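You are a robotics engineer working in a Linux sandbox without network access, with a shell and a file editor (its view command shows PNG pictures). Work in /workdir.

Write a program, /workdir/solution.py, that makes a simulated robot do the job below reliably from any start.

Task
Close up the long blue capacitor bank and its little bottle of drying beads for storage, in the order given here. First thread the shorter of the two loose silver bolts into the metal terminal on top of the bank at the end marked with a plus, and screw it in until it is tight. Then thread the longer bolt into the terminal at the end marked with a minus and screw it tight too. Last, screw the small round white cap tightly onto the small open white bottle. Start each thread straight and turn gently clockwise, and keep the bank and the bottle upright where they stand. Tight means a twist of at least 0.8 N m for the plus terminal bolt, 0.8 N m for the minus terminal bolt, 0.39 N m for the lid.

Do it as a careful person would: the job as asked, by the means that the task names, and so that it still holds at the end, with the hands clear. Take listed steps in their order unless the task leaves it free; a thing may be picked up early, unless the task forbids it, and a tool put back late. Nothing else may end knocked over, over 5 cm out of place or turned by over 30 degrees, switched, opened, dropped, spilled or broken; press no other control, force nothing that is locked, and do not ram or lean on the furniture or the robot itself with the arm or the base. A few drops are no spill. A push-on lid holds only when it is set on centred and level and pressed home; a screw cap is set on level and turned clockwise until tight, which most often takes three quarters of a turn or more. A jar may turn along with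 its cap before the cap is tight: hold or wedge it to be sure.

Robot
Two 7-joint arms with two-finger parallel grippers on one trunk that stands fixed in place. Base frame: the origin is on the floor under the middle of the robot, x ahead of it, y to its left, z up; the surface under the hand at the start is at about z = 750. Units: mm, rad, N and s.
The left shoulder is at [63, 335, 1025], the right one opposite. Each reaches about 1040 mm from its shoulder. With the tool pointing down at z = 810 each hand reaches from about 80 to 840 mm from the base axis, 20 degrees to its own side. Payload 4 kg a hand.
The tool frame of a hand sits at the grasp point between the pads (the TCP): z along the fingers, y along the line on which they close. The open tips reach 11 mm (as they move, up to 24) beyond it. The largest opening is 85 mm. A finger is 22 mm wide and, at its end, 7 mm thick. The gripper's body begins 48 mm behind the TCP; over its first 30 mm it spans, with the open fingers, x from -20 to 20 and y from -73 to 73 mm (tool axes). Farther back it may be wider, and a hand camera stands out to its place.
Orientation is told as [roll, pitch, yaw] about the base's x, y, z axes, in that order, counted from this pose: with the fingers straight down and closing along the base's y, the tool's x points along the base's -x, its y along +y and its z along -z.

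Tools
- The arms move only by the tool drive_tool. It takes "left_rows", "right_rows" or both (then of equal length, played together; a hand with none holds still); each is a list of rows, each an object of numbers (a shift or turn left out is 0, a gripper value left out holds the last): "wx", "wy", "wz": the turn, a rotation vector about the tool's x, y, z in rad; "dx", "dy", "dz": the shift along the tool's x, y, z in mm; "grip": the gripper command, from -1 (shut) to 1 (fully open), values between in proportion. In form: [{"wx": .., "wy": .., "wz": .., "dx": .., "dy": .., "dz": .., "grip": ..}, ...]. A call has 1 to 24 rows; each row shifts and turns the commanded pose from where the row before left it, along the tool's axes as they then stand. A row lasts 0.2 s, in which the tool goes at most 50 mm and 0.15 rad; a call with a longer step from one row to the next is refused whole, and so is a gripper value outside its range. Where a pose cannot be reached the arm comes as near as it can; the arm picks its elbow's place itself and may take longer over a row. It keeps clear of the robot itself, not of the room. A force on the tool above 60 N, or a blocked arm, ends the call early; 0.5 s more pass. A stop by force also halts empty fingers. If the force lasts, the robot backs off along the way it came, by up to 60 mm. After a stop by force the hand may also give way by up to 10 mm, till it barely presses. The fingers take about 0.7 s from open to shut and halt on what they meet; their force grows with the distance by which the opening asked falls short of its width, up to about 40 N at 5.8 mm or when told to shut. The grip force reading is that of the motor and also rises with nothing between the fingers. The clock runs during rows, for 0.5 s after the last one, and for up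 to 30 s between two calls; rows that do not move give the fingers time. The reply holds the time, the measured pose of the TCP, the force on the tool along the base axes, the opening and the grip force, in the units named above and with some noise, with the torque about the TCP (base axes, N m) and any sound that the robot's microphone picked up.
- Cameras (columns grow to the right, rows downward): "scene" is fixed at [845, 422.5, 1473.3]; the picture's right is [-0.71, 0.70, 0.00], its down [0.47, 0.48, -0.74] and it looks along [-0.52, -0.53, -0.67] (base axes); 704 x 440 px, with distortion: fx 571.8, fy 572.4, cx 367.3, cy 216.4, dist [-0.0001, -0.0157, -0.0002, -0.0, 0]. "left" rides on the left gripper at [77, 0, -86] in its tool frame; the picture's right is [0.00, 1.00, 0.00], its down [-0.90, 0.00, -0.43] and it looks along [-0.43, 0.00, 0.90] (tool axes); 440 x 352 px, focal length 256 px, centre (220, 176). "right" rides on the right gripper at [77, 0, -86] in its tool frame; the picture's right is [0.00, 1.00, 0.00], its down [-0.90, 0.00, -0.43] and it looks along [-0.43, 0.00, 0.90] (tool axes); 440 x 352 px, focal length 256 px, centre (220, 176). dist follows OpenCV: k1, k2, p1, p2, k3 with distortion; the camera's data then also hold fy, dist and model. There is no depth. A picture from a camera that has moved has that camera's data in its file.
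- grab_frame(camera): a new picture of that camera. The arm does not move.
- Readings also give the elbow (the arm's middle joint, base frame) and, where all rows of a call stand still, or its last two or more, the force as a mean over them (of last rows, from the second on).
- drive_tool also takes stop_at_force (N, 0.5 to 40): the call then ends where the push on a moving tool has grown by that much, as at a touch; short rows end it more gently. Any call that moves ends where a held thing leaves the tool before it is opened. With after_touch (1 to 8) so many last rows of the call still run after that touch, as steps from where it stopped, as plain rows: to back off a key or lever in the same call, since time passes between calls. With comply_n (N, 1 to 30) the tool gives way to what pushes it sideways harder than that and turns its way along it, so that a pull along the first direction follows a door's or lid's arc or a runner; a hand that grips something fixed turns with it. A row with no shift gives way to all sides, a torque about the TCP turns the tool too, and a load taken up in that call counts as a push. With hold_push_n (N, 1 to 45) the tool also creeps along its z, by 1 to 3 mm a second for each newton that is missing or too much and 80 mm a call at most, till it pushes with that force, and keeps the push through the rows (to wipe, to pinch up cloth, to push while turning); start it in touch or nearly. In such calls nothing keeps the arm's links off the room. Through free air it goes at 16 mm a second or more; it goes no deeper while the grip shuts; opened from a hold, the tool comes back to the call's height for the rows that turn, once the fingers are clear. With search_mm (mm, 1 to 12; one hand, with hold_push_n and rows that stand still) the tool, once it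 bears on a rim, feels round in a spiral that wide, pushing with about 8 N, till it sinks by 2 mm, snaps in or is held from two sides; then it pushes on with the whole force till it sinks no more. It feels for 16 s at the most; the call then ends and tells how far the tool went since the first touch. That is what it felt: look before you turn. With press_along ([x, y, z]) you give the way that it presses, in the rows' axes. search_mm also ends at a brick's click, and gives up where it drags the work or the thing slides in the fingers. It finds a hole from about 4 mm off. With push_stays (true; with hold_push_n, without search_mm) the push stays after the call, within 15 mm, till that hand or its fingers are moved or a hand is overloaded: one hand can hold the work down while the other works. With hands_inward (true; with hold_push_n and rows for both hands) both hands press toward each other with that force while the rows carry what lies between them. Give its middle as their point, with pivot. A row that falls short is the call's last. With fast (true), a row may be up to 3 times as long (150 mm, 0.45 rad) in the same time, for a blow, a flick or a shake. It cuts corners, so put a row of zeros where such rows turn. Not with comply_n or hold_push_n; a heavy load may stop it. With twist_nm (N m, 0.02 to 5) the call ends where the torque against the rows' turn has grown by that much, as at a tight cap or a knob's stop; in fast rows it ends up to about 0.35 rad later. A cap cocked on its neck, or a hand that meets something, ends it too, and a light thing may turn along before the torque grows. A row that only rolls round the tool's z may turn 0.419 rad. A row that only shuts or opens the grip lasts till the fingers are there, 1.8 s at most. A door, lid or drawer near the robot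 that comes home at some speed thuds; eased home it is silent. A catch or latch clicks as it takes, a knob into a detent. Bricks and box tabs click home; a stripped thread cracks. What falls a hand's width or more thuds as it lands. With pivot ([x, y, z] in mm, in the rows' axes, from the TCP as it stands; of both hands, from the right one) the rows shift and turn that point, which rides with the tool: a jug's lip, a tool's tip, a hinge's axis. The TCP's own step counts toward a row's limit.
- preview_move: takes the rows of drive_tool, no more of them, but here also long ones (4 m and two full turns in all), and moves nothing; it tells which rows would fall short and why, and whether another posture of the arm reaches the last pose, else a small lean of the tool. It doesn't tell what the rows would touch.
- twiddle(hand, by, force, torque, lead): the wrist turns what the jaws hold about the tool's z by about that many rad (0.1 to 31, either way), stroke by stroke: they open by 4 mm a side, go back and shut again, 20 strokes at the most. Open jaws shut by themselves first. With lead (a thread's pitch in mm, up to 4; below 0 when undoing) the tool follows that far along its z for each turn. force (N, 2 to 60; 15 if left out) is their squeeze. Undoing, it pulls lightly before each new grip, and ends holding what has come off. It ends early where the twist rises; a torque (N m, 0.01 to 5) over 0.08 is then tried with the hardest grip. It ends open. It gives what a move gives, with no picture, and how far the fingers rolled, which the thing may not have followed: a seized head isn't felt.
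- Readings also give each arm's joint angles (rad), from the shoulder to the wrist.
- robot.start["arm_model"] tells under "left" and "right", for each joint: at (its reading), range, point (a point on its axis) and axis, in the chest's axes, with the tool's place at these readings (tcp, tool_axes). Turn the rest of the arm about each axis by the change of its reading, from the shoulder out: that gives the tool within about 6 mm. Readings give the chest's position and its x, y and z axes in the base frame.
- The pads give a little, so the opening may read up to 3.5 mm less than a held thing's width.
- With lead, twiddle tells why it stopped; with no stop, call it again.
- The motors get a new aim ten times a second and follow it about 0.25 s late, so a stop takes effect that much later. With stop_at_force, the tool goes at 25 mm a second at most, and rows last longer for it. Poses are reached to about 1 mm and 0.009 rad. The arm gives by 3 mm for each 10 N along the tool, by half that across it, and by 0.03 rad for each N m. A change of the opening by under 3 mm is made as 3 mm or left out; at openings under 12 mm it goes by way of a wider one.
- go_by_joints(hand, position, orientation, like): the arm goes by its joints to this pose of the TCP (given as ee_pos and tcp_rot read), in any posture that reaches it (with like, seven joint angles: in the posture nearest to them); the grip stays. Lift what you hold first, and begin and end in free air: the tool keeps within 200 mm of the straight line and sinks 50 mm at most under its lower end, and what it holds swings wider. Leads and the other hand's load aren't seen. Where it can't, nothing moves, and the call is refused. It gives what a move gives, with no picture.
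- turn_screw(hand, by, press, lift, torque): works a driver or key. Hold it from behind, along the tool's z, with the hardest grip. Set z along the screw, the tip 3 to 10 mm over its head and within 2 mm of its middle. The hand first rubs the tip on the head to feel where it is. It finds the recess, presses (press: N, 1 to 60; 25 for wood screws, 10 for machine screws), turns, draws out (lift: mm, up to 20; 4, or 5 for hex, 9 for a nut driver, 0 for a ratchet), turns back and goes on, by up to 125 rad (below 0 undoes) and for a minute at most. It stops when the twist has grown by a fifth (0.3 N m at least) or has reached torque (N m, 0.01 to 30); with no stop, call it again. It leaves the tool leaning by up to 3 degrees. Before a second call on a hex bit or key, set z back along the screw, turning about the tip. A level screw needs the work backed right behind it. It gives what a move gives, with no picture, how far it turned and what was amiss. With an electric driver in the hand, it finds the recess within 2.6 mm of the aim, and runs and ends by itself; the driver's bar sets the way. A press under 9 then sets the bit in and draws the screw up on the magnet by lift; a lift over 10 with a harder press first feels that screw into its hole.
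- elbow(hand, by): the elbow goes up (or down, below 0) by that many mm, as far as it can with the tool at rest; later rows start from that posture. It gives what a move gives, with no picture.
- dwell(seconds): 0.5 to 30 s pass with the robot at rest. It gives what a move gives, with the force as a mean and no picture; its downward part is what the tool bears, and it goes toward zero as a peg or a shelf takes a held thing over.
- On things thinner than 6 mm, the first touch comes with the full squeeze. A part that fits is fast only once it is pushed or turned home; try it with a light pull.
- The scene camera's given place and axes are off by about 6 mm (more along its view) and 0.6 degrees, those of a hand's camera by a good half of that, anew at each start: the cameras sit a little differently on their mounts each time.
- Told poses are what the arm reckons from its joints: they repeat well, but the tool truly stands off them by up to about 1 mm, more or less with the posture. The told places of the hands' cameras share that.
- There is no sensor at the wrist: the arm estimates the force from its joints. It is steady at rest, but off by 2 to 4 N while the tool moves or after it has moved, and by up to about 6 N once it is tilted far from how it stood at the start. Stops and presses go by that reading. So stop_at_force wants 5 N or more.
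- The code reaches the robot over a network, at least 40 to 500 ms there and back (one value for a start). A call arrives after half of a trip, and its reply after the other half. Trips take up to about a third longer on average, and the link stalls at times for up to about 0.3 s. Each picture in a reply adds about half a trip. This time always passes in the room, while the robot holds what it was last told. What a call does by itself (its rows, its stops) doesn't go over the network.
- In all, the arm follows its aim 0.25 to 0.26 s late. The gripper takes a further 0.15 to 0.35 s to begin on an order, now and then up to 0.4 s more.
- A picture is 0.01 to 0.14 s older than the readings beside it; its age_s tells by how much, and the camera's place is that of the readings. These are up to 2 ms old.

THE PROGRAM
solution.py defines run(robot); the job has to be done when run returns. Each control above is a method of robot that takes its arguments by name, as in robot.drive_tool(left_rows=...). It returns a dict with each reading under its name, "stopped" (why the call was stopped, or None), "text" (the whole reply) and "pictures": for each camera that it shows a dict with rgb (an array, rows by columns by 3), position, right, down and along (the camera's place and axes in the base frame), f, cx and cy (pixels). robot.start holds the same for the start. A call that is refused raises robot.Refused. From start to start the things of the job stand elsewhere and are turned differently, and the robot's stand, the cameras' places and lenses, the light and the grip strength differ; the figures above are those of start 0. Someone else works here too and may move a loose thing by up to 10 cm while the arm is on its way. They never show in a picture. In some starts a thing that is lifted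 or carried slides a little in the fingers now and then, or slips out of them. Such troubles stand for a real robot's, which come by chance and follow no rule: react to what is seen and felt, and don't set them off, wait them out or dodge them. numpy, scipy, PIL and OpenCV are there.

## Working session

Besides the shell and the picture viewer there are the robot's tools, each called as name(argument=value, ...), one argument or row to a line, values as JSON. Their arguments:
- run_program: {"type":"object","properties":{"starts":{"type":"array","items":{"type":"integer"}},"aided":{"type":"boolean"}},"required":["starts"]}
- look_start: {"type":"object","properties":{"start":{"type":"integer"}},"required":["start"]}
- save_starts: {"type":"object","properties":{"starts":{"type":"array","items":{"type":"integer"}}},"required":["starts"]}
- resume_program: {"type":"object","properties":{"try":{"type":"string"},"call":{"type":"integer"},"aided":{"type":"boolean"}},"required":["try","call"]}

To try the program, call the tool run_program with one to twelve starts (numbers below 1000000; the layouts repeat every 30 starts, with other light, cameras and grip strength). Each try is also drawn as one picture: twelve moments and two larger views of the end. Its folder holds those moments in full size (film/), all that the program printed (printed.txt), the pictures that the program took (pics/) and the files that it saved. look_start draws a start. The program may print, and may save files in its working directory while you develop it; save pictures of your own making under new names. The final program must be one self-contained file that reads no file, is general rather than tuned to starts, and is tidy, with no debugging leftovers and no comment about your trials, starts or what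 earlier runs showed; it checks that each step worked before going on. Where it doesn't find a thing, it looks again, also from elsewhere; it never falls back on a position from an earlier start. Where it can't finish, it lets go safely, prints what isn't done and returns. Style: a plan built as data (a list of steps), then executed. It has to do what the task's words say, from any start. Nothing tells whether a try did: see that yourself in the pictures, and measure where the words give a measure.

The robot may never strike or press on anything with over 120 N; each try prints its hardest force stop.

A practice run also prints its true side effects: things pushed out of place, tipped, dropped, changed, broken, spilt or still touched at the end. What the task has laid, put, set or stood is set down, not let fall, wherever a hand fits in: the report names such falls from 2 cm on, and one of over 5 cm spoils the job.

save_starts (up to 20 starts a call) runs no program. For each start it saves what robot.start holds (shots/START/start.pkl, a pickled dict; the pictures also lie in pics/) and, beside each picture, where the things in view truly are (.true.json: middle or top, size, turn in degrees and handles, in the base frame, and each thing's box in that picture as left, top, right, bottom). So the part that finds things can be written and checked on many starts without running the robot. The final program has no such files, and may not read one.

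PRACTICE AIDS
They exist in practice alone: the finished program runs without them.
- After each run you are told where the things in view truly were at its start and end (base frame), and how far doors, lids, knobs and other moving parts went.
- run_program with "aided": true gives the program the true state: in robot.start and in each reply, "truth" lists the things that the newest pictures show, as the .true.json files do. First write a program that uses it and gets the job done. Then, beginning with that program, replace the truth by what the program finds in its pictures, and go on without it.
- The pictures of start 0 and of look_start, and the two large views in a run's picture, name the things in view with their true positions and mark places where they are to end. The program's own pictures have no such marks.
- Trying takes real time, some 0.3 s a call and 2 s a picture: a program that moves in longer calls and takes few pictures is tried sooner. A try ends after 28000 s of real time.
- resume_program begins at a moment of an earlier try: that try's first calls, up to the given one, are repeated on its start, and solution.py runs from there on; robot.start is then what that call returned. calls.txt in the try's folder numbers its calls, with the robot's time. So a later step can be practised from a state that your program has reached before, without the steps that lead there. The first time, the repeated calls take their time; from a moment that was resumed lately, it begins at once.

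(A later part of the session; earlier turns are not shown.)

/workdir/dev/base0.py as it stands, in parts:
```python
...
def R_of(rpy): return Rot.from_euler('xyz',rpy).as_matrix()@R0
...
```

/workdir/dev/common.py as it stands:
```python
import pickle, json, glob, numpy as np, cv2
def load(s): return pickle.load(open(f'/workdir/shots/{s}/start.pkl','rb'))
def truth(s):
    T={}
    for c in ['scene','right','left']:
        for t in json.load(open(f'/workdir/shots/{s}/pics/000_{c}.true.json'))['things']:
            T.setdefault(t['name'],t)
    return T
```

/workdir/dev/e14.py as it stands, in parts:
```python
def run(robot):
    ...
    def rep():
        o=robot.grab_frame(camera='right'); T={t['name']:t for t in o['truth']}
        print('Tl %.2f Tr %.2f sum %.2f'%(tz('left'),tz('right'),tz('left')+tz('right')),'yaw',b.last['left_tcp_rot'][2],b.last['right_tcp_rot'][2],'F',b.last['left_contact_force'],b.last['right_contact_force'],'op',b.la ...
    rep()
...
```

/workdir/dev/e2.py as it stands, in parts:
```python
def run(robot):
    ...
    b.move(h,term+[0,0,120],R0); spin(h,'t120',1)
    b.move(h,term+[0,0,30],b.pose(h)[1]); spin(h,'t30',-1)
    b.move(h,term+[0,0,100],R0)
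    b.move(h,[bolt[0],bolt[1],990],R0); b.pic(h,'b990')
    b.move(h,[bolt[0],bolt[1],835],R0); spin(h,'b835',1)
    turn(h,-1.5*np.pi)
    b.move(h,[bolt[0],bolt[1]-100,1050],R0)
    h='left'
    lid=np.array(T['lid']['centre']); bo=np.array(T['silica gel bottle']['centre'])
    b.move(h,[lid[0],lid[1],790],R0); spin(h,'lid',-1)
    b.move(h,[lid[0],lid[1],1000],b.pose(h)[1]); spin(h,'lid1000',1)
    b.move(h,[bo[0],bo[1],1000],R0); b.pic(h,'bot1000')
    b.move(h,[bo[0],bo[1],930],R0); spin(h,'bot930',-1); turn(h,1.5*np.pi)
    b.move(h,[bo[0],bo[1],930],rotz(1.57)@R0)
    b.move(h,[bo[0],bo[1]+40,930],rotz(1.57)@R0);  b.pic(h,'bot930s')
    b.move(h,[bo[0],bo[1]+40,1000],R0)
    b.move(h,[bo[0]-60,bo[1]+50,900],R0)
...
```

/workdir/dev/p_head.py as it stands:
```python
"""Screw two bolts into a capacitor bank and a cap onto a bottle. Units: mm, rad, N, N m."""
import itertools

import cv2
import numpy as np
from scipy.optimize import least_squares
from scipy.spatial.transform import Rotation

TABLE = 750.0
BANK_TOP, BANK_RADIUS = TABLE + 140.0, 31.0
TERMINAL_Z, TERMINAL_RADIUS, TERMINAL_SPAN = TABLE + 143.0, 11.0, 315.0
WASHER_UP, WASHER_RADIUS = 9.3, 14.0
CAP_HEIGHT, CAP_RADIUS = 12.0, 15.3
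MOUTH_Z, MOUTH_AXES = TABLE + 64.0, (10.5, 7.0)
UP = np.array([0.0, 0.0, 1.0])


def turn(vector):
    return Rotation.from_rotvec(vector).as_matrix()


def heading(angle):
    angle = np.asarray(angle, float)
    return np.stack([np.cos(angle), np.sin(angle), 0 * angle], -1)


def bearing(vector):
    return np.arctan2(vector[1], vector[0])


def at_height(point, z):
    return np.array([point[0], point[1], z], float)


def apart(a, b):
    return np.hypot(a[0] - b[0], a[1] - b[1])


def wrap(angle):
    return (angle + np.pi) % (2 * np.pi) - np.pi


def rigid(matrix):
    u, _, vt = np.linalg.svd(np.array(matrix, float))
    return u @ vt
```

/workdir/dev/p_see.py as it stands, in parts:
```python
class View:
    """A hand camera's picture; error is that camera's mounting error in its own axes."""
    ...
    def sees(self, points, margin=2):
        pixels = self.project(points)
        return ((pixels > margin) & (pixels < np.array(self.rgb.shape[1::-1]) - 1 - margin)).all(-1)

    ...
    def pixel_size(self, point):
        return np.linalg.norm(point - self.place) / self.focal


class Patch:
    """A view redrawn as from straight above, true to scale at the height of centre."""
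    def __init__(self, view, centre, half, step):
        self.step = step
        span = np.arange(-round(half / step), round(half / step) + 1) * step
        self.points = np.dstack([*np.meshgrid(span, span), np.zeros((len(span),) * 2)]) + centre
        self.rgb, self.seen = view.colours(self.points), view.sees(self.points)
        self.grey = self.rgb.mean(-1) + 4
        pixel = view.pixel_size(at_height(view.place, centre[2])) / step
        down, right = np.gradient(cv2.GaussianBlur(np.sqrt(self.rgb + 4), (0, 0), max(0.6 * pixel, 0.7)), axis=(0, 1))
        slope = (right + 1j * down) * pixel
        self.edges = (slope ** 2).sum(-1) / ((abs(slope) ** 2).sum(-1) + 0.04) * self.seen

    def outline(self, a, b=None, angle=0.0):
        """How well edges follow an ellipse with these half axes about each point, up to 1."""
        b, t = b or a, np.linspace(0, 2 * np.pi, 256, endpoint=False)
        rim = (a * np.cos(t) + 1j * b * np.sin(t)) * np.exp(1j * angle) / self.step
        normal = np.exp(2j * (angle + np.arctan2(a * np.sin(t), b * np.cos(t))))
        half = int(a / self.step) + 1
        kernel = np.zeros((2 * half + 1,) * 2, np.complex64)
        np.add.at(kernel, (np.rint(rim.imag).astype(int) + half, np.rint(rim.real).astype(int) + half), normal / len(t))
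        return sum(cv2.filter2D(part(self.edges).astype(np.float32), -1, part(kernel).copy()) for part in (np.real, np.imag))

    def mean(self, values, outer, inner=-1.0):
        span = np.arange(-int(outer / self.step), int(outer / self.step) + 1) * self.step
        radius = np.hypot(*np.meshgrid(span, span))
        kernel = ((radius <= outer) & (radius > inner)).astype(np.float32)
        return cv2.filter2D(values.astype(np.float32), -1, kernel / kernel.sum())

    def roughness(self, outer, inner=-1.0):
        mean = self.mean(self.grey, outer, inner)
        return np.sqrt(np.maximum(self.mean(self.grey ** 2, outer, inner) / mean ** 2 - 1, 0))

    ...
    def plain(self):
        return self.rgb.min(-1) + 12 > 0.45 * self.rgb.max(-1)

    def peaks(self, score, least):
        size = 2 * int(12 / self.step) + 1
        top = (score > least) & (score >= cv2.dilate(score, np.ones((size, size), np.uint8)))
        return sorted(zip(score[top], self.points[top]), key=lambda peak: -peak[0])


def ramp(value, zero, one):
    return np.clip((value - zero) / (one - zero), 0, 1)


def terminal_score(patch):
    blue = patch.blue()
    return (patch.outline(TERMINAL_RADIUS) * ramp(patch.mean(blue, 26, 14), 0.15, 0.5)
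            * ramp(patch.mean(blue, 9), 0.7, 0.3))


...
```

```bash
cd /workdir/dev; python - <<'E'
s=open('p_see.py').read()
i=s.index('def terminal_score')
s=s[:i]+'''def on_table(patch):
    return ramp(patch.mean(patch.plain() & (patch.grey > 0.3 * np.median(patch.grey)), 27, 18), 0.5, 0.8)


def terminal_score(layer):
    patch = layer(TERMINAL_Z)
    blue = patch.blue()
    return (patch.outline(TERMINAL_RADIUS) * ramp(patch.mean(blue, 26, 14), 0.1, 0.35)
            * ramp(patch.mean(blue, 9), 0.7, 0.3))


def bolt_score(layer, length):
    foot, head = layer(TABLE + WASHER_UP), layer(TABLE + length - 5)
    flange = cv2.dilate(head.outline(FLANGE_RADIUS - 0.4), np.ones((3, 3))) * ramp(head.roughness(8), 0.03, 0.08)
    return np.sqrt(foot.outline(WASHER_RADIUS).clip(0) * flange.clip(0)) * on_table(foot) * ramp(head.mean(head.plain(), 8), 0.5, 0.8)


def cap_score(layer):
    patch = layer(TABLE + CAP_HEIGHT)
    lighter = patch.mean(patch.grey, 12) / patch.mean(patch.grey, 21, 17)
    return (patch.outline(CAP_RADIUS) * ramp(patch.roughness(11), 0.13, 0.07) * on_table(patch)
            * patch.mean(patch.plain(), 12) * ramp(lighter, 0.85, 1.0))


def mouth_score(layer):
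    patch = layer(MOUTH_Z)
    oval = np.max([patch.outline(*MOUTH_AXES, angle) for angle in np.arange(8) * np.pi / 8], 0)
    darker = patch.mean(patch.grey, 5) / patch.mean(patch.grey, 15, 11.5)
    return (oval * ramp(darker, 0.6, 0.35) * ramp(patch.roughness(16, 12), 0.45, 0.25)
            * ramp(patch.mean(patch.plain(), 16, 11), 0.6, 0.9))


KINDS = {
    "terminal": (terminal_score, TERMINAL_Z),
    "short bolt": (lambda layer: bolt_score(layer, 52), TABLE + WASHER_UP),
    "long bolt": (lambda layer: bolt_score(layer, 68), TABLE + WASHER_UP),
    "cap": (cap_score, TABLE + CAP_HEIGHT),
    "bottle": (mouth_score, MOUTH_Z),
}

'''
open('p_see.py','w').write(s)
s=open('p_head.py').read().replace("WASHER_UP, WASHER_RADIUS = 9.3, 14.0","WASHER_UP, WASHER_RADIUS, FLANGE_RADIUS = 9.3, 14.0, 9.0"); open('p_head.py','w').write(s)
E
cat > t1.py <<'E'
import pickle,sys,time,functools
exec(open('p_head.py').read()+open('p_see.py').read())
def tru(T):
    b=T['supercapacitor bank']; u=heading(np.radians(b['yaw'])); c=np.array(b['centre'])
    return {'terminal':[c-157.5*u,c+157.5*u],'short bolt':[T['plus terminal bolt']['centre']],'long bolt':[T['minus terminal bolt']['centre']],'cap':[T['lid']['centre']],'bottle':[T['silica gel bottle']['centre']]}
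tiles=[]
for s in range(10):
    T=tru(pickle.load(open(f'../runs/015_start{s}/truth.pkl','rb')))
    vs=[View(p) for t,cc,p,o in pickle.load(open(f'../runs/015_start{s}/log.pkl','rb'))][:5]
    t0=time.time()
    lay=[functools.lru_cache(None)(lambda z,v=v:Patch(v,at_height(v.place+[150,0,0],z),350,1.25)) for v in vs]
    for k,(fn,z) in KINDS.items():
        good=[[] for _ in T[k]]; bad=[]
        for v,l in zip(vs,lay):
            pk=l(z).peaks(fn(l),0.15)
            for i,c in enumerate(T[k]):
                if v.sees(at_height(c,z),12): good[i].append(round(float(max([sc for sc,p in pk if apart(p,c)<20]+[0])),2))
            for sc,p in pk:
                if min(apart(p,c) for c in T[k])>20:
                    bad.append((round(float(sc),2),p[:2].round().astype(int).tolist()))
                    if sc>0.6:
                        im=Patch(v,p,30,0.5).rgb.astype(np.uint8).copy(); cv2.putText(im,f'{k[:4]} {sc:.2f}',(2,12),0,0.45,(255,255,0)); tiles.append((sc,im))
        print(s,k,good,'BAD',sorted(bad)[::-1][:2])
print(time.time()-t0,len(tiles)); tiles=[t for s,t in sorted(tiles,key=lambda x:-x[0])[:84]]
while len(tiles)%14: tiles.append(tiles[0]*0)
cv2.imwrite('t.png',np.vstack([np.hstack(tiles[i:i+14]) for i in range(0,len(tiles),14)])[...,::-1])
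E
python t1.py
```

```text
0 terminal [[0.93, 0.46, 0.47], [0.68, 0.97, 0.97]] BAD [(0.58, [552, -209]), (0.54, [609, -104])]
0 short bolt [[0.5, 0.58]] BAD [(0.53, [714, 213]), (0.51, [843, 200])]
0 long bolt [[0.56, 0.4, 0.48]] BAD [(0.59, [531, 184]), (0.46, [532, 184])]
0 cap [[0.99, 0.99]] BAD [(0.65, [667, 421]), (0.47, [860, -361])]
0 bottle [[0.92, 0.95, 0.82]] BAD [(0.71, [785, 177]), (0.67, [657, 151])]
1 terminal [[0.89, 0.99, 0.95], [0.96, 0.98, 0.98]] BAD [(0.43, [737, 507]), (0.43, [385, 55])]
1 short bolt [[0.54, 0.47]] BAD [(0.81, [458, 326]), (0.54, [727, 165])]
1 long bolt [[0.45, 0.44, 0.45]] BAD [(0.8, [458, 326]), (0.55, [540, -212])]
1 cap [[0.98, 0.99]] BAD [(0.64, [670, 416]), (0.53, [817, -368])]
1 bottle [[0.97, 0.95, 0.96]] BAD [(0.67, [790, 183]), (0.48, [856, 366])]
2 terminal [[0.0, 0.96, 0.96], [0.83, 0.99, 0.95]] BAD [(0.62, [521, -67]), (0.54, [465, 66])]
2 short bolt [[0.45, 0.61, 0.52]] BAD [(0.63, [289, 255]), (0.61, [764, 216])]
2 long bolt [[0.52, 0.42, 0.47, 0.53, 0.61]] BAD [(0.7, [289, 257]), (0.64, [287, -183])]
2 cap [[0.99, 0.98, 0.99]] BAD [(0.95, [308, 2]), (0.93, [289, -185])]
2 bottle [[0.92, 0.95, 0.94]] BAD [(0.63, [896, 370]), (0.56, [715, 151])]
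3 terminal [[0.95, 0.96, 0.97], [0.0, 0.0, 0.97, 0.94, 0.96]] BAD [(0.71, [556, -259]), (0.66, [627, 33])]
3 short bolt [[0.46, 0.75, 0.46]] BAD [(0.77, [510, 387]), (0.61, [307, -10])]
3 long bolt [[0.52, 0.38, 0.58, 0.46]] BAD [(0.76, [434, -182]), (0.67, [306, -6])]
3 cap [[0.98, 0.99, 0.99, 0.98]] BAD [(0.95, [309, -6]), (0.93, [291, 248])]
3 bottle [[0.92, 0.94]] BAD [(0.68, [901, 323]), (0.58, [700, 182])]
4 terminal [[0.96, 0.0, 0.97, 0.98], [0.98, 0.99]] BAD [(0.68, [551, -96]), (0.57, [568, 50])]
4 short bolt [[0.51, 0.54]] BAD [(0.79, [291, 258]), (0.58, [701, 174])]
4 long bolt [[0.36, 0.39, 0.52]] BAD [(0.73, [294, 259]), (0.49, [380, -178])]
4 cap [[0.98, 0.98, 0.99]] BAD [(0.67, [655, 384]), (0.47, [596, 352])]
4 bottle [[0.97, 0.94]] BAD [(0.53, [844, 330]), (0.53, [788, 174])]
5 terminal [[0.92, 0.97, 0.97, 0.97], [0.99]] BAD [(0.45, [484, -90]), (0.44, [476, 34])]
5 short bolt [[0.68, 0.57]] BAD [(0.59, [334, -20]), (0.58, [326, 119])]
5 long bolt [[0.0, 0.47, 0.62]] BAD [(0.72, [335, -180]), (0.53, [790, 125])]
5 cap [[0.96, 0.98]] BAD [(0.52, [738, -436]), (0.5, [612, 366])]
5 bottle [[0.93]] BAD [(0.66, [886, -74]), (0.5, [760, 101])]
6 terminal [[0.77, 0.0, 0.97, 0.97, 0.95], [0.94, 0.98]] BAD [(0.53, [657, -23]), (0.51, [654, -33])]
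6 short bolt [[0.5, 0.49]] BAD [(0.74, [377, 242]), (0.58, [848, 148])]
6 long bolt [[0.25, 0.43, 0.5]] BAD [(0.58, [376, 244]), (0.48, [379, -179])]
6 cap [[0.99, 0.98, 0.98]] BAD [(0.7, [667, 381]), (0.53, [610, 346])]
6 bottle [[0.98, 0.93]] BAD [(0.68, [775, 131]), (0.58, [792, 104])]
7 terminal [[0.95, 0.98, 0.16], [0.98, 0.95]] BAD [(0.41, [387, -196]), (0.38, [496, -103])]
7 short bolt [[0.65, 0.0]] BAD [(0.82, [301, 330]), (0.54, [368, 74])]
7 long bolt [[0.58, 0.6]] BAD [(0.82, [301, 330]), (0.57, [377, -227])]
7 cap [[0.99, 0.98, 0.98]] BAD [(0.55, [659, 339]), (0.53, [606, 313])]
7 bottle [[0.91]] BAD [(0.61, [673, 120]), (0.52, [852, 289])]
8 terminal [[0.93, 0.97, 0.91, 0.96, 0.96], [0.96, 0.95, 0.6]] BAD [(0.5, [670, -214]), (0.5, [521, -106])]
8 short bolt [[0.46, 0.78, 0.41]] BAD [(0.85, [310, -8]), (0.64, [522, 395])]
8 long bolt [[0.48, 0.43, 0.53, 0.44]] BAD [(0.89, [309, -5]), (0.76, [437, -183])]
8 cap [[0.99, 0.99, 0.99, 0.98]] BAD [(0.95, [754, -287]), (0.94, [310, -4])]
8 bottle [[0.93, 0.95]] BAD [(0.69, [718, 100]), (0.58, [898, 322])]
9 terminal [[0.96, 0.97], [0.89, 0.98, 0.88, 0.98]] BAD [(0.62, [514, -134]), (0.61, [518, -223])]
9 short bolt [[0.72, 0.64]] BAD [(0.57, [330, -22]), (0.55, [789, 152])]
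9 long bolt [[0.16, 0.51, 0.57]] BAD [(0.75, [330, -182]), (0.51, [489, 162])]
9 cap [[0.98, 0.98]] BAD [(0.56, [617, 370]), (0.55, [553, 345])]
9 bottle [[0.92, 0.93, 0.86]] BAD [(0.65, [757, 104]), (0.53, [786, 325])]
5.594986438751221 58
```

View /workdir/dev/t.png

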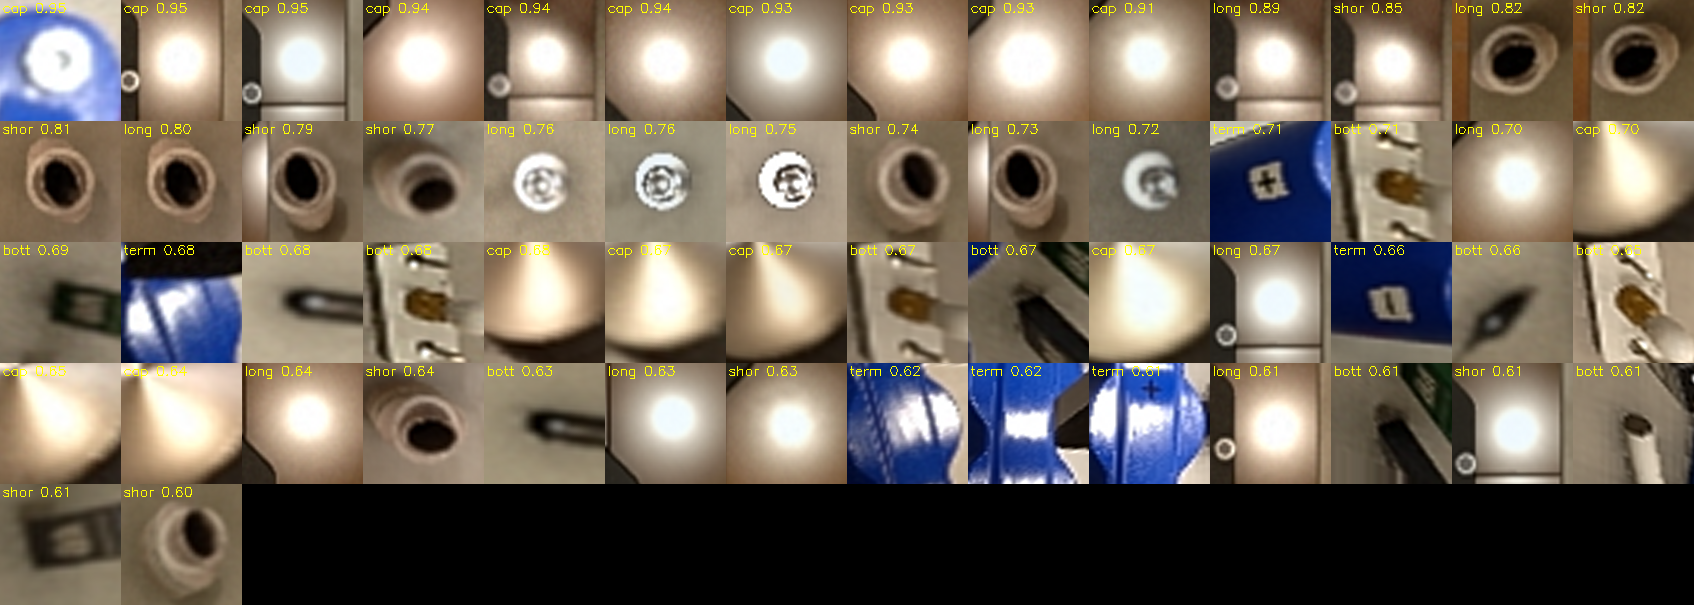

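```bash
cd /workdir/dev; python - <<'E'
from common import *
d=load(0)
for h in('left','right'):
    m=d['arm_model'][h]
    for k in m: print(h,k,np.round(m[k],3).tolist() if not isinstance(m[k],str) else m[k])
for s in range(0,30,3):
    d=load(s); print(s,d['chest position'],d['arm_model']['left']['point'][1],d['arm_model']['right']['point'][1])
    for h in('left','right'):
        p=d['pictures'][h]; from base0 import *
        R=R_of(d[h+'_tcp_rot']); print('   ',np.round(R.T@(np.array(p['position'])-d[h+'_ee_pos']),1),np.round(R.T@p['along'],3),p['f'],p['cx'],p['cy'],[k for k in p if k in('dist','fy')])
E
```

```text
left at [0.55, 0.051, -0.002, 1.4, 0.0, 1.691, 2.589]
left range [[-3.054, 3.054], [-2.199, 2.199], [-3.054, 3.054], [0.035, 2.531], [-3.054, 3.054], [-2.042, 2.042], [-3.054, 3.054]]
left point [[60.0, 330.0, -128.4], [62.8, 334.6, 0.0], [75.2, 334.4, 210.1], [81.0, 323.4, 420.2], [253.9, 209.5, 445.2], [343.3, 154.2, 457.8], [343.2, 154.0, 290.4]]
left axis [[0.0, 0.0, -1.0], [0.522, 0.853, 0.0], [0.043, -0.026, 0.999], [0.524, 0.852, -0.0], [0.845, -0.521, 0.12], [0.524, 0.852, -0.0], [-0.0, 0.0, -1.0]]Traceback (most recent call last):
  File "<stdin>", line 5, in <module>
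    return _wrapfunc(a, 'round', decimals=decimals, out=out)
    return _wrapit(obj, method, *args, **kwds)
    result = getattr(arr, method)(*args, **kwds)
numpy._core._exceptions._UFuncOutputCastingError: Cannot cast ufunc 'multiply' output from dtype('float64') to dtype('bool') with casting rule 'same_kind'
```

View /workdir/runs/016_start0/film.png

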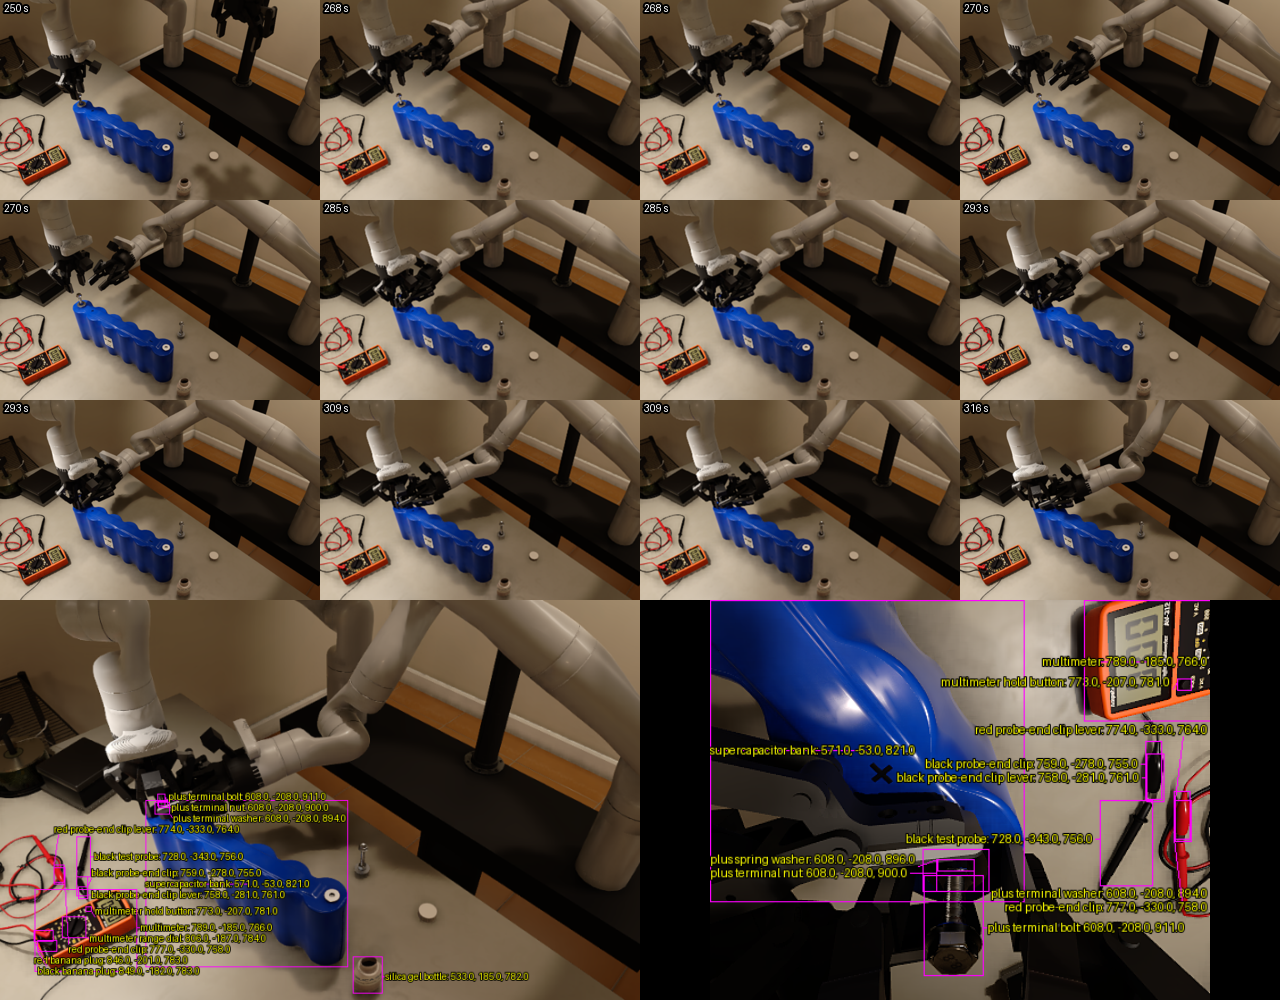

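```bash
cd /workdir/dev; python - <<'E'
from common import *
from base0 import *
d=load(0)
for h in('left','right'):
    m=d['arm_model'][h]
    for k in m: print(h,k,m[k])
for s in range(0,30,3):
    d=load(s); print(s,d['chest position'],d['arm_model']['left']['point'][1],d['arm_model']['right']['point'][1])
    for h in('left','right'):
        p=d['pictures'][h]
        R=R_of(d[h+'_tcp_rot']); print('   ',np.round(R.T@(np.array(p['position'])-d[h+'_ee_pos']),1),np.round(R.T@p['along'],3),p['f'],p['cx'],p['cy'],[k for k in p if k in('dist','fy')])
E
```

```text
left at [0.5496, 0.05079, -0.00244, 1.4001, 0.0, 1.69105, 2.58937]
left range [[-3.05433, 3.05433], [-2.19911, 2.19911], [-3.05433, 3.05433], [0.03491, 2.53073], [-3.05433, 3.05433], [-2.04204, 2.04204], [-3.05433, 3.05433]]
left point [[60.0, 330.0, -128.4], [62.8, 334.6, 0.0], [75.2, 334.4, 210.1], [81.0, 323.4, 420.2], [253.9, 209.5, 445.2], [343.3, 154.2, 457.8], [343.2, 154.0, 290.4]]
left axis [[0.0, 0.0, -1.0], [0.5223, 0.8527, 0.0], [0.0433, -0.0265, 0.9987], [0.5244, 0.8515, -0.0001], [0.8454, -0.5206, 0.1196], [0.5244, 0.8515, -0.0002], [-0.0003, 0.0, -1.0]]
left slides [False, False, False, False, False, False, False]
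left tcp [343.1, 154.0, 148.3]
left tool_axes [[-1.0, -0.0001, 0.0003], [-0.0001, 1.0, 0.0], [-0.0003, 0.0, -1.0]]
right at [-0.19967, 0.30823, -0.83182, 1.47882, 0.22777, 1.45473, 2.5042]
right range [[-3.05433, 3.05433], [-2.19911, 2.19911], [-3.05433, 3.05433], [0.03491, 2.53073], [-3.05433, 3.05433], [-2.04204, 2.04204], [-3.05433, 3.05433]]
right point [[60.0, -330.0, -128.4], [58.9, -335.3, 0.0], [120.2, -354.2, 200.5], [179.3, -361.7, 402.4], [342.4, -233.9, 379.6], [427.0, -171.3, 367.3], [426.9, -171.2, 199.9]]
right axis [[0.0, 0.0, 1.0], [0.1984, 0.9801, 0.0], [-0.2974, 0.0602, -0.9529], [-0.5567, 0.7999, 0.2243], [-0.7997, -0.5891, 0.116], [-0.5931, 0.8051, 0.0001], [0.0002, 0.0, 1.0]]
right slides [False, False, False, False, False, False, False]
right tcp [426.8, -171.2, 57.8]
right tool_axes [[-1.0, 0.0025, 0.0002], [0.0025, 1.0, 0.0], [-0.0002, 0.0, -1.0]]
0 [-0.1, -0.1, 1024.9] [62.8, 334.6, 0.0] [58.9, -335.3, 0.0]
    [ 77.6  -0.5 -86.5] [-0.431  0.001  0.902] 256.3 220.0 176.0 []
    [ 77.1   0.8 -86. ] [-0.431  0.     0.902] 256.3 220.0 176.0 []
3 [-0.1, -0.1, 1024.9] [64.3, 326.8, 0.0] [60.8, -335.3, 0.0]
    [ 77.6  -0.3 -86.2] [-0.43   0.001  0.903] 256.3 220.0 176.0 []
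    [ 76.9   0.5 -86.2] [-0.429  0.     0.903] 256.3 220.0 176.0 []
6 [-0.1, -0.1, 1024.8] [56.8, 334.3, 0.0] [58.8, -335.2, 0.0]
    [ 77.6  -0.3 -86.3] [-0.431  0.     0.902] 256.3 220.0 176.0 []
    [ 77.    0.7 -85.9] [-0.432 -0.001  0.902] 256.3 220.0 176.0 []
9 [-0.1, 0.1, 1024.9] [62.7, 334.7, 0.0] [58.0, -335.0, 0.0]
    [ 77.5  -0.3 -86.2] [-0.43  -0.     0.903] 256.3 220.0 176.0 []
    [ 77.    0.6 -86.2] [-0.43  -0.001  0.903] 256.3 220.0 176.0 []
12 [0.1, -0.1, 1024.8] [64.6, 327.1, 0.0] [62.4, -334.8, 0.0]
    [ 77.8  -0.4 -86.4] [-0.429  0.     0.903] 256.3 220.0 176.0 []
    [ 76.9   1.  -86.1] [-0.429  0.     0.903] 256.3 220.0 176.0 []
15 [0.2, 0.0, 1024.8] [64.7, 327.3, 0.0] [61.4, -335.2, 0.0]
    [ 77.6  -0.4 -86.6] [-0.431  0.001  0.902] 256.3 220.0 176.0 []
    [ 76.8   0.8 -86.2] [-0.431  0.001  0.902] 256.3 220.0 176.0 []
18 [-0.0, 0.1, 1024.7] [55.5, 333.0, 0.0] [61.5, -335.2, 0.0]
    [ 77.8  -0.3 -86.5] [-0.432  0.001  0.902] 256.3 220.0 176.0 []
    [ 77.1   0.7 -85.9] [-0.432 -0.     0.902] 256.3 220.0 176.0 []
21 [-0.0, -0.1, 1024.5] [59.8, 335.4, 0.0] [60.0, -335.4, 0.0]
    [ 77.7  -0.3 -86.5] [-0.43   0.002  0.903] 256.3 220.0 176.0 []
    [ 76.9   0.7 -85.8] [-0.429  0.001  0.903] 256.3 220.0 176.0 []
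24 [0.2, -0.1, 1024.9] [58.8, 335.2, 0.0] [59.2, -335.3, 0.0]
    [ 77.5   0.  -86.7] [-0.428 -0.002  0.904] 256.3 220.0 176.0 []
    [ 77.2   0.5 -86.1] [-0.429 -0.     0.903] 256.3 220.0 176.0 []
27 [-0.1, 0.2, 1024.8] [64.7, 327.4, 0.0] [61.2, -335.2, 0.0]
    [ 77.7  -0.3 -86.6] [-0.432  0.001  0.902] 256.3 220.0 176.0 []
    [ 76.9   0.6 -86.1] [-0.432  0.001  0.902] 256.3 220.0 176.0 []
```

```bash
cd /workdir/dev; python - <<'E'
from base0 import *
for run in ('004_start0','015_start4'):
  for t,c,p,o in pickle.load(open(f'../runs/{run}/log.pkl','rb')):
    if c=='scene': continue
    R=R_of(o[c+'_tcp_rot']); print(t,c,o[c+'_ee_pos'],o[c+'_tcp_rot'],np.round(R.T@(np.array(p['position'])-o[c+'_ee_pos']),1),np.round(R.T@p['along'],4),p['age_s'])
print(p['position'],p['right'])
E
```

```text
t120_0 right [606.7, -201.2, 1012.7] [0.0, 0.005, -0.002] [ 77.6   0.8 -85.5] [-4.343e-01  1.000e-04  9.007e-01] 0.107
t120_1 right [606.4, -201.6, 1012.7] [0.0, -0.001, -1.569] [ 77.    0.8 -85.9] [-0.431   0.0021  0.9023] 0.107
t120_2 right [606.2, -201.3, 1012.8] [-0.003, 0.0, 3.14] [ 76.9   0.6 -86.1] [-0.4288  0.0019  0.9034] 0.109
t120_3 right [606.7, -201.5, 1012.9] [0.002, -0.003, 1.573] [ 77.   1. -86.] [-0.4304 -0.0013  0.9026] 0.111
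t30_0 right [606.8, -201.1, 923.2] [0.0, 0.0, 1.572] [ 77.1   0.4 -86.1] [-4.289e-01  1.000e-04  9.034e-01] 0.12
t30_1 right [607.0, -201.5, 923.7] [0.003, 0.004, -3.142] [ 76.8   0.6 -85.9] [-0.4306  0.0025  0.9025] 0.113
t30_2 right [607.0, -201.7, 923.2] [0.0, -0.004, -1.571] [ 77.    0.9 -86.1] [-0.4304  0.0017  0.9026] 0.1
t30_3 right [607.1, -201.8, 923.2] [0.003, 0.0, 0.004] [ 77.    1.  -86.4] [-4.309e-01 -4.000e-04  9.024e-01] 0.098
b990 right [379.0, -130.2, 988.8] [-0.005, -0.003, 0.002] [ 76.5   0.3 -86.1] [-0.4297  0.0012  0.9029] 0.115
b835_0 right [380.8, -129.3, 834.6] [0.004, 0.003, 0.0] [ 77.2   0.6 -86.2] [-0.4316 -0.      0.9021] 0.09
b835_1 right [381.3, -129.2, 835.1] [-0.003, 0.004, -1.569] [ 76.9   0.6 -86. ] [-0.4309  0.0017  0.9024] 0.107
b835_2 right [380.9, -129.0, 834.8] [-0.005, 0.0, -3.14] [ 76.9   0.8 -86. ] [-0.4299  0.0016  0.9029] 0.09
b835_3 right [380.8, -129.6, 835.1] [0.002, -0.007, 1.569] [ 77.4   0.7 -86. ] [-4.300e-01  5.000e-04  9.028e-01] 0.106
lid_0 left [370.2, 170.0, 789.3] [0.0, 0.002, 0.0] [ 78.   -0.4 -86.6] [-0.4321  0.0011  0.9018] 0.119
lid_1 left [369.8, 169.9, 789.7] [0.002, 0.002, 1.573] [ 77.8  -0.2 -86.5] [-0.4294 -0.0011  0.903 ] 0.092
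lid_2 left [370.0, 170.0, 790.2] [0.0, -0.002, 3.14] [ 77.7  -0.4 -86.4] [-0.4288  0.0012  0.9034] 0.105
lid_3 left [370.3, 170.2, 789.8] [0.003, 0.0, -1.569] [ 77.7  -0.2 -86.4] [-0.4307  0.0014  0.9024] 0.097
lid1000_0 left [369.9, 170.3, 1000.0] [0.005, 0.0, -1.571] [ 77.8  -0.2 -86. ] [-4.314e-01  6.000e-04  9.021e-01] 0.109
lid1000_1 left [370.9, 170.3, 1000.3] [0.0, -0.002, 3.142] [ 77.5  -0.3 -86.2] [-0.4295  0.0023  0.9031] 0.095
lid1000_2 left [370.4, 170.3, 999.9] [-0.001, -0.002, 1.574] [ 77.6  -0.1 -86.3] [-4.297e-01 -5.000e-04  9.030e-01] 0.098
lid1000_3 left [370.9, 170.1, 1000.2] [0.004, 0.003, 0.0] [ 77.7  -0.4 -86.2] [-4.314e-01 -3.000e-04  9.021e-01] 0.111
bot1000 left [532.7, 185.4, 999.9] [-0.006, 0.0, 0.002] [ 77.8  -0.5 -86.1] [-0.4339  0.0016  0.901 ] 0.109
bot930_0 left [533.0, 185.5, 929.1] [0.001, -0.003, -0.004] [ 78.   -1.6 -87.2] [-0.4318  0.0012  0.902 ] 0.098
bot930_1 left [532.7, 184.7, 930.2] [-0.004, -0.005, 1.569] [ 77.3  -0.5 -86.3] [-4.294e-01  4.000e-04  9.031e-01] 0.098
bot930_2 left [532.6, 184.8, 929.7] [-0.002, -0.002, 3.142] [ 77.5  -0.  -86.5] [-4.285e-01  5.000e-04  9.036e-01] 0.107
bot930_3 left [532.5, 184.5, 929.8] [0.003, 0.008, -1.571] [ 78.    0.3 -86.3] [-0.4327  0.0021  0.9015] 0.1
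bot930s left [533.3, 225.5, 930.1] [-0.003, 0.002, 1.565] [ 77.5  -0.7 -86.2] [-0.4319  0.0012  0.9019] 0.106
botside left [483.4, 214.6, 830.4] [0.003, -0.705, -0.002] [ 77.7  -0.2 -86.1] [-0.4312  0.0029  0.9022] 0.117
l0 left [379.8, 299.6, 1100.2] [0.0, -0.002, 0.002] [ 77.1  -0.2 -86.2] [-4.293e-01  7.000e-04  9.032e-01] 0.032
r0 right [379.6, -200.6, 1100.1] [0.004, 0.0, 0.0] [ 77.5   1.3 -86. ] [-0.4313 -0.0015  0.9022] 0.038
l1 left [519.9, 300.5, 1100.0] [0.002, 0.0, 0.0] [ 77.9  -0.4 -86.4] [-4.307e-01 -1.000e-04  9.024e-01] 0.027
r1 right [520.2, -199.7, 1100.6] [-0.002, -0.003, 0.0] [ 77.    0.3 -85.8] [-4.310e-01  7.000e-04  9.023e-01] 0.022
r2 right [399.6, 19.9, 1099.6] [0.0, 0.003, 0.0] [ 77.3   0.6 -86.1] [-4.299e-01  4.000e-04  9.029e-01] 0.026
leftcap1000 left [370.1, 120.9, 999.7] [0.0, -0.002, 0.0] [ 77.5  -0.4 -86.6] [-4.300e-01  4.000e-04  9.029e-01] 0.052
leftcap830 left [370.1, 119.6, 829.9] [0.002, 0.002, 0.0] [ 78.2  -0.  -86.1] [-4.327e-01 -8.000e-04  9.016e-01] 0.035
rightcap1000 right [370.8, 119.1, 999.3] [0.0, -0.004, -0.002] [ 77.2   0.5 -86.2] [-4.300e-01 -2.000e-04  9.029e-01] 0.047
rightcap830 right [370.0, 117.7, 830.0] [-0.005, -0.002, 0.005] [ 77.4   1.  -86.1] [-4.294e-01 -1.000e-04  9.031e-01] 0.029
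[292.4 118.7 915.9] [-0.0035  1.     -0.0044]
```

```bash
cd /workdir/dev; cat > p_head.py <<'E'
"""Screw two bolts into a capacitor bank and a cap onto a bottle. Units: mm, rad, N, N m."""
import functools

import cv2
import numpy as np
from scipy.optimize import least_squares
from scipy.spatial.transform import Rotation

TABLE = 750.0
BANK_TOP, BANK_RADIUS = TABLE + 140.0, 31.0
TERMINAL_Z, TERMINAL_RADIUS, TERMINAL_SPAN = TABLE + 143.0, 11.0, 315.0
BOLT_LENGTH = {"short bolt": 52.0, "long bolt": 68.0}
WASHER_UP, WASHER_RADIUS, FLANGE_RADIUS = 9.3, 14.0, 9.0
PITCH, THREAD_DEPTH = 1.25, 8.0
CAP_HEIGHT, CAP_RADIUS = 12.0, 15.3
MOUTH_Z, MOUTH_AXES = TABLE + 64.0, (10.5, 7.0)

FINGERTIP, PAD_HALF_WIDTH, CAMERA_OFFSET, WRIST_BACK = 23.5, 11.0, 77.0, 310.0
UP = np.array([0.0, 0.0, 1.0])
QUARTER = np.pi / 2


class Setback(Exception):
    """A step did not work out; it may be tried again."""


def turn(vector):
    return Rotation.from_rotvec(vector).as_matrix()


def turn_of(matrix):
    return Rotation.from_matrix(matrix).as_rotvec()


def heading(angle):
    angle = np.asarray(angle, float)
    return np.stack([np.cos(angle), np.sin(angle), 0 * angle], -1)


def bearing(vector):
    return np.arctan2(vector[1], vector[0])


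def at_height(point, z):
    return np.array([point[0], point[1], z], float)


def apart(a, b):
    return np.hypot(a[0] - b[0], a[1] - b[1])


def wrap(angle):
    return (angle + np.pi) % (2 * np.pi) - np.pi


def ramp(value, zero, one):
    return np.clip((value - zero) / (one - zero), 0, 1)


def rigid(matrix):
    u, _, vt = np.linalg.svd(np.array(matrix, float))
    return u @ vt


def pointing(angle, dip=QUARTER):
    """Tool axes that point along a bearing, dip below level, with the camera above or ahead."""
    x = np.sin(dip) * heading(angle) + np.cos(dip) * UP
    z = np.cos(dip) * heading(angle) - np.sin(dip) * UP
    return np.stack([x, np.cross(z, x), z], -1)

E
python - <<'E'
s=open('p_see.py').read()
s=s[:s.index('    def outline(self')]+'''    def follows(self, a, b, angle):
        t = np.linspace(0, 2 * np.pi, 256, endpoint=False)
        rim = (a * np.cos(t) + 1j * b * np.sin(t)) * np.exp(1j * angle) / self.step
        normal = np.exp(2j * (angle + np.arctan2(a * np.sin(t), b * np.cos(t))))
        half = int(a / self.step) + 1
        kernel = np.zeros((2 * half + 1,) * 2, np.complex64)
        np.add.at(kernel, (np.rint(rim.imag).astype(int) + half, np.rint(rim.real).astype(int) + half), normal / len(t))
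        return sum(cv2.filter2D(part(self.edges).astype(np.float32), -1, part(kernel).copy()) for part in (np.real, np.imag))

    def outline(self, a, b=None, angle=0.0):
        """How well an edge follows an ellipse about each point, and none runs just outside it."""
        b, gap = b or a, 2.5 * self.pixel
        return self.follows(a, b, angle) - 0.7 * self.follows(a + gap, b + gap, angle).clip(0)

'''+s[s.index('    def mean(self'):]
s=s.replace('''        pixel = view.pixel_size(at_height(view.place, centre[2])) / step
        down, right = np.gradient(cv2.GaussianBlur(np.sqrt(self.rgb + 4), (0, 0), max(0.6 * pixel, 0.7)), axis=(0, 1))
        slope = (right + 1j * down) * pixel
        self.edges = (slope ** 2).sum(-1) / ((abs(slope) ** 2).sum(-1) + 0.04) * self.seen
''','''        self.pixel = max(view.pixel_size(at_height(view.place, centre[2])), 0.8)
        tone = cv2.GaussianBlur(np.sqrt(self.rgb + 4), (0, 0), max(0.6 * self.pixel / step, 0.7))
        down, right = np.gradient(tone, step / self.pixel, axis=(0, 1))
        slope = right + 1j * down
        strongest = cv2.dilate((abs(slope) ** 2).sum(-1), np.ones((2 * round(self.pixel / step) + 1,) * 2))
        self.edges = (slope ** 2).sum(-1) / (strongest + 0.04) * self.seen
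''')
s=s.replace('''def ramp(value, zero, one):
    return np.clip((value - zero) / (one - zero), 0, 1)


''','')
open('p_see.py','w').write(s)
E
sed -i 's/if sc>0.6/if sc>0.4/' t1.py; python t1.py
```

```text
0 terminal [[0.61, 0.24, 0.33], [0.33, 0.71, 0.72]] BAD [(0.29, [626, -165]), (0.28, [552, -209])]
0 short bolt [[0.23, 0.3]] BAD [(0.29, [582, 116]), (0.29, [545, 179])]
0 long bolt [[0.34, 0.19, 0.26]] BAD [(0.28, [535, 185]), (0.28, [532, 184])]
0 cap [[0.63, 0.62]] BAD [(0.31, [669, 421]), (0.27, [848, -306])]
0 bottle [[0.52, 0.53, 0.53]] BAD [(0.47, [786, 180]), (0.39, [799, 211])]
1 terminal [[0.64, 0.75, 0.68], [0.68, 0.8, 0.8]] BAD [(0.27, [477, 73]), (0.25, [489, -174])]
1 short bolt [[0.22, 0.35]] BAD [(0.29, [726, 165]), (0.27, [715, 210])]
1 long bolt [[0.24, 0.23, 0.26]] BAD [(0.25, [758, 180]), (0.25, [456, 338])]
1 cap [[0.64, 0.68]] BAD [(0.3, [810, -359]), (0.28, [297, 186])]
1 bottle [[0.77, 0.53, 0.75]] BAD [(0.41, [790, 184]), (0.28, [856, 366])]
2 terminal [[0.0, 0.71, 0.75], [0.59, 0.78, 0.66]] BAD [(0.34, [465, 66]), (0.3, [566, 17])]
2 short bolt [[0.23, 0.35, 0.3]] BAD [(0.33, [429, 32]), (0.31, [764, 216])]
2 long bolt [[0.36, 0.19, 0.26, 0.26, 0.31]] BAD [(0.29, [752, 277]), (0.28, [428, -129])]
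2 cap [[0.69, 0.62, 0.61]] BAD [(0.39, [306, 2]), (0.3, [917, -307])]
2 bottle [[0.69, 0.52, 0.69]] BAD [(0.35, [898, 371]), (0.35, [840, 212])]
3 terminal [[0.66, 0.65, 0.7], [0.0, 0.0, 0.49, 0.63, 0.59]] BAD [(0.34, [628, 35]), (0.31, [556, -260])]
3 short bolt [[0.31, 0.38, 0.22]] BAD [(0.37, [510, 387]), (0.3, [891, 146])]
3 long bolt [[0.36, 0.18, 0.23, 0.22]] BAD [(0.38, [432, -182]), (0.32, [793, 113])]
3 cap [[0.73, 0.74, 0.67, 0.57]] BAD [(0.41, [309, -7]), (0.31, [291, 248])]
3 bottle [[0.53, 0.69]] BAD [(0.41, [700, 180]), (0.32, [901, 323])]
4 terminal [[0.61, 0.0, 0.6, 0.54], [0.63, 0.72]] BAD [(0.36, [568, 50]), (0.3, [557, 31])]
4 short bolt [[0.3, 0.29]] BAD [(0.31, [702, 174]), (0.3, [730, 116])]
4 long bolt [[0.22, 0.18, 0.25]] BAD [(0.25, [380, -178]), (0.25, [380, -178])]
4 cap [[0.6, 0.75, 0.7]] BAD [(0.3, [924, -375]), (0.29, [656, 383])]
4 bottle [[0.48, 0.51]] BAD [(0.36, [788, 174]), (0.3, [674, 104])]
5 terminal [[0.56, 0.54, 0.67, 0.6], [0.76]] BAD [(0.26, [523, -12]), (0.26, [480, -134])]
5 short bolt [[0.4, 0.34]] BAD [(0.38, [336, -20]), (0.28, [740, -416])]
5 long bolt [[0.0, 0.24, 0.39]] BAD [(0.4, [335, -180]), (0.28, [334, -179])]
5 cap [[0.59, 0.68]] BAD [(0.34, [739, -436]), (0.32, [830, -364])]
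5 bottle [[0.55]] BAD [(0.36, [888, -74]), (0.36, [674, -317])]
6 terminal [[0.31, 0.0, 0.61, 0.73, 0.61], [0.65, 0.66]] BAD [(0.3, [583, -191]), (0.28, [569, -254])]
6 short bolt [[0.26, 0.29]] BAD [(0.34, [377, 243]), (0.3, [717, 162])]
6 long bolt [[0.0, 0.17, 0.24]] BAD [(0.3, [376, 242]), (0.26, [729, 114])]
6 cap [[0.68, 0.7, 0.7]] BAD [(0.33, [609, 346]), (0.29, [825, 125])]
6 bottle [[0.66, 0.6]] BAD [(0.4, [776, 131]), (0.39, [793, 104])]
7 terminal [[0.62, 0.67, 0.0], [0.8, 0.66]] BAD [(0.24, [387, -196]), (0.22, [507, -190])]
7 short bolt [[0.29, 0.0]] BAD [(0.26, [304, 328]), (0.25, [369, 74])]
7 long bolt [[0.26, 0.27]] BAD [(0.28, [301, 326]), (0.26, [567, 538])]
7 cap [[0.67, 0.68, 0.71]] BAD [(0.35, [566, -260]), (0.27, [605, 314])]
7 bottle [[0.4]] BAD [(0.29, [782, 89]), (0.27, [672, 119])]
8 terminal [[0.56, 0.43, 0.61, 0.6, 0.41], [0.51, 0.64, 0.36]] BAD [(0.3, [664, -213]), (0.28, [609, 23])]
8 short bolt [[0.3, 0.31, 0.24]] BAD [(0.28, [770, 160]), (0.27, [391, -175])]
8 long bolt [[0.32, 0.18, 0.28, 0.29]] BAD [(0.38, [436, -182]), (0.34, [514, 387])]
8 cap [[0.65, 0.8, 0.65, 0.72]] BAD [(0.44, [754, -287]), (0.38, [313, -4])]
8 bottle [[0.65, 0.78]] BAD [(0.45, [718, 100]), (0.38, [699, 181])]
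9 terminal [[0.64, 0.67], [0.54, 0.66, 0.54, 0.82]] BAD [(0.26, [544, -243]), (0.25, [535, -132])]
9 short bolt [[0.35, 0.36]] BAD [(0.27, [665, 164]), (0.25, [782, 153])]
9 long bolt [[0.0, 0.25, 0.31]] BAD [(0.41, [332, -182]), (0.26, [489, 162])]
9 cap [[0.6, 0.55]] BAD [(0.3, [617, 371]), (0.26, [600, 60])]
9 bottle [[0.6, 0.53, 0.57]] BAD [(0.43, [757, 105]), (0.34, [786, 325])]
6.845165967941284 10
```

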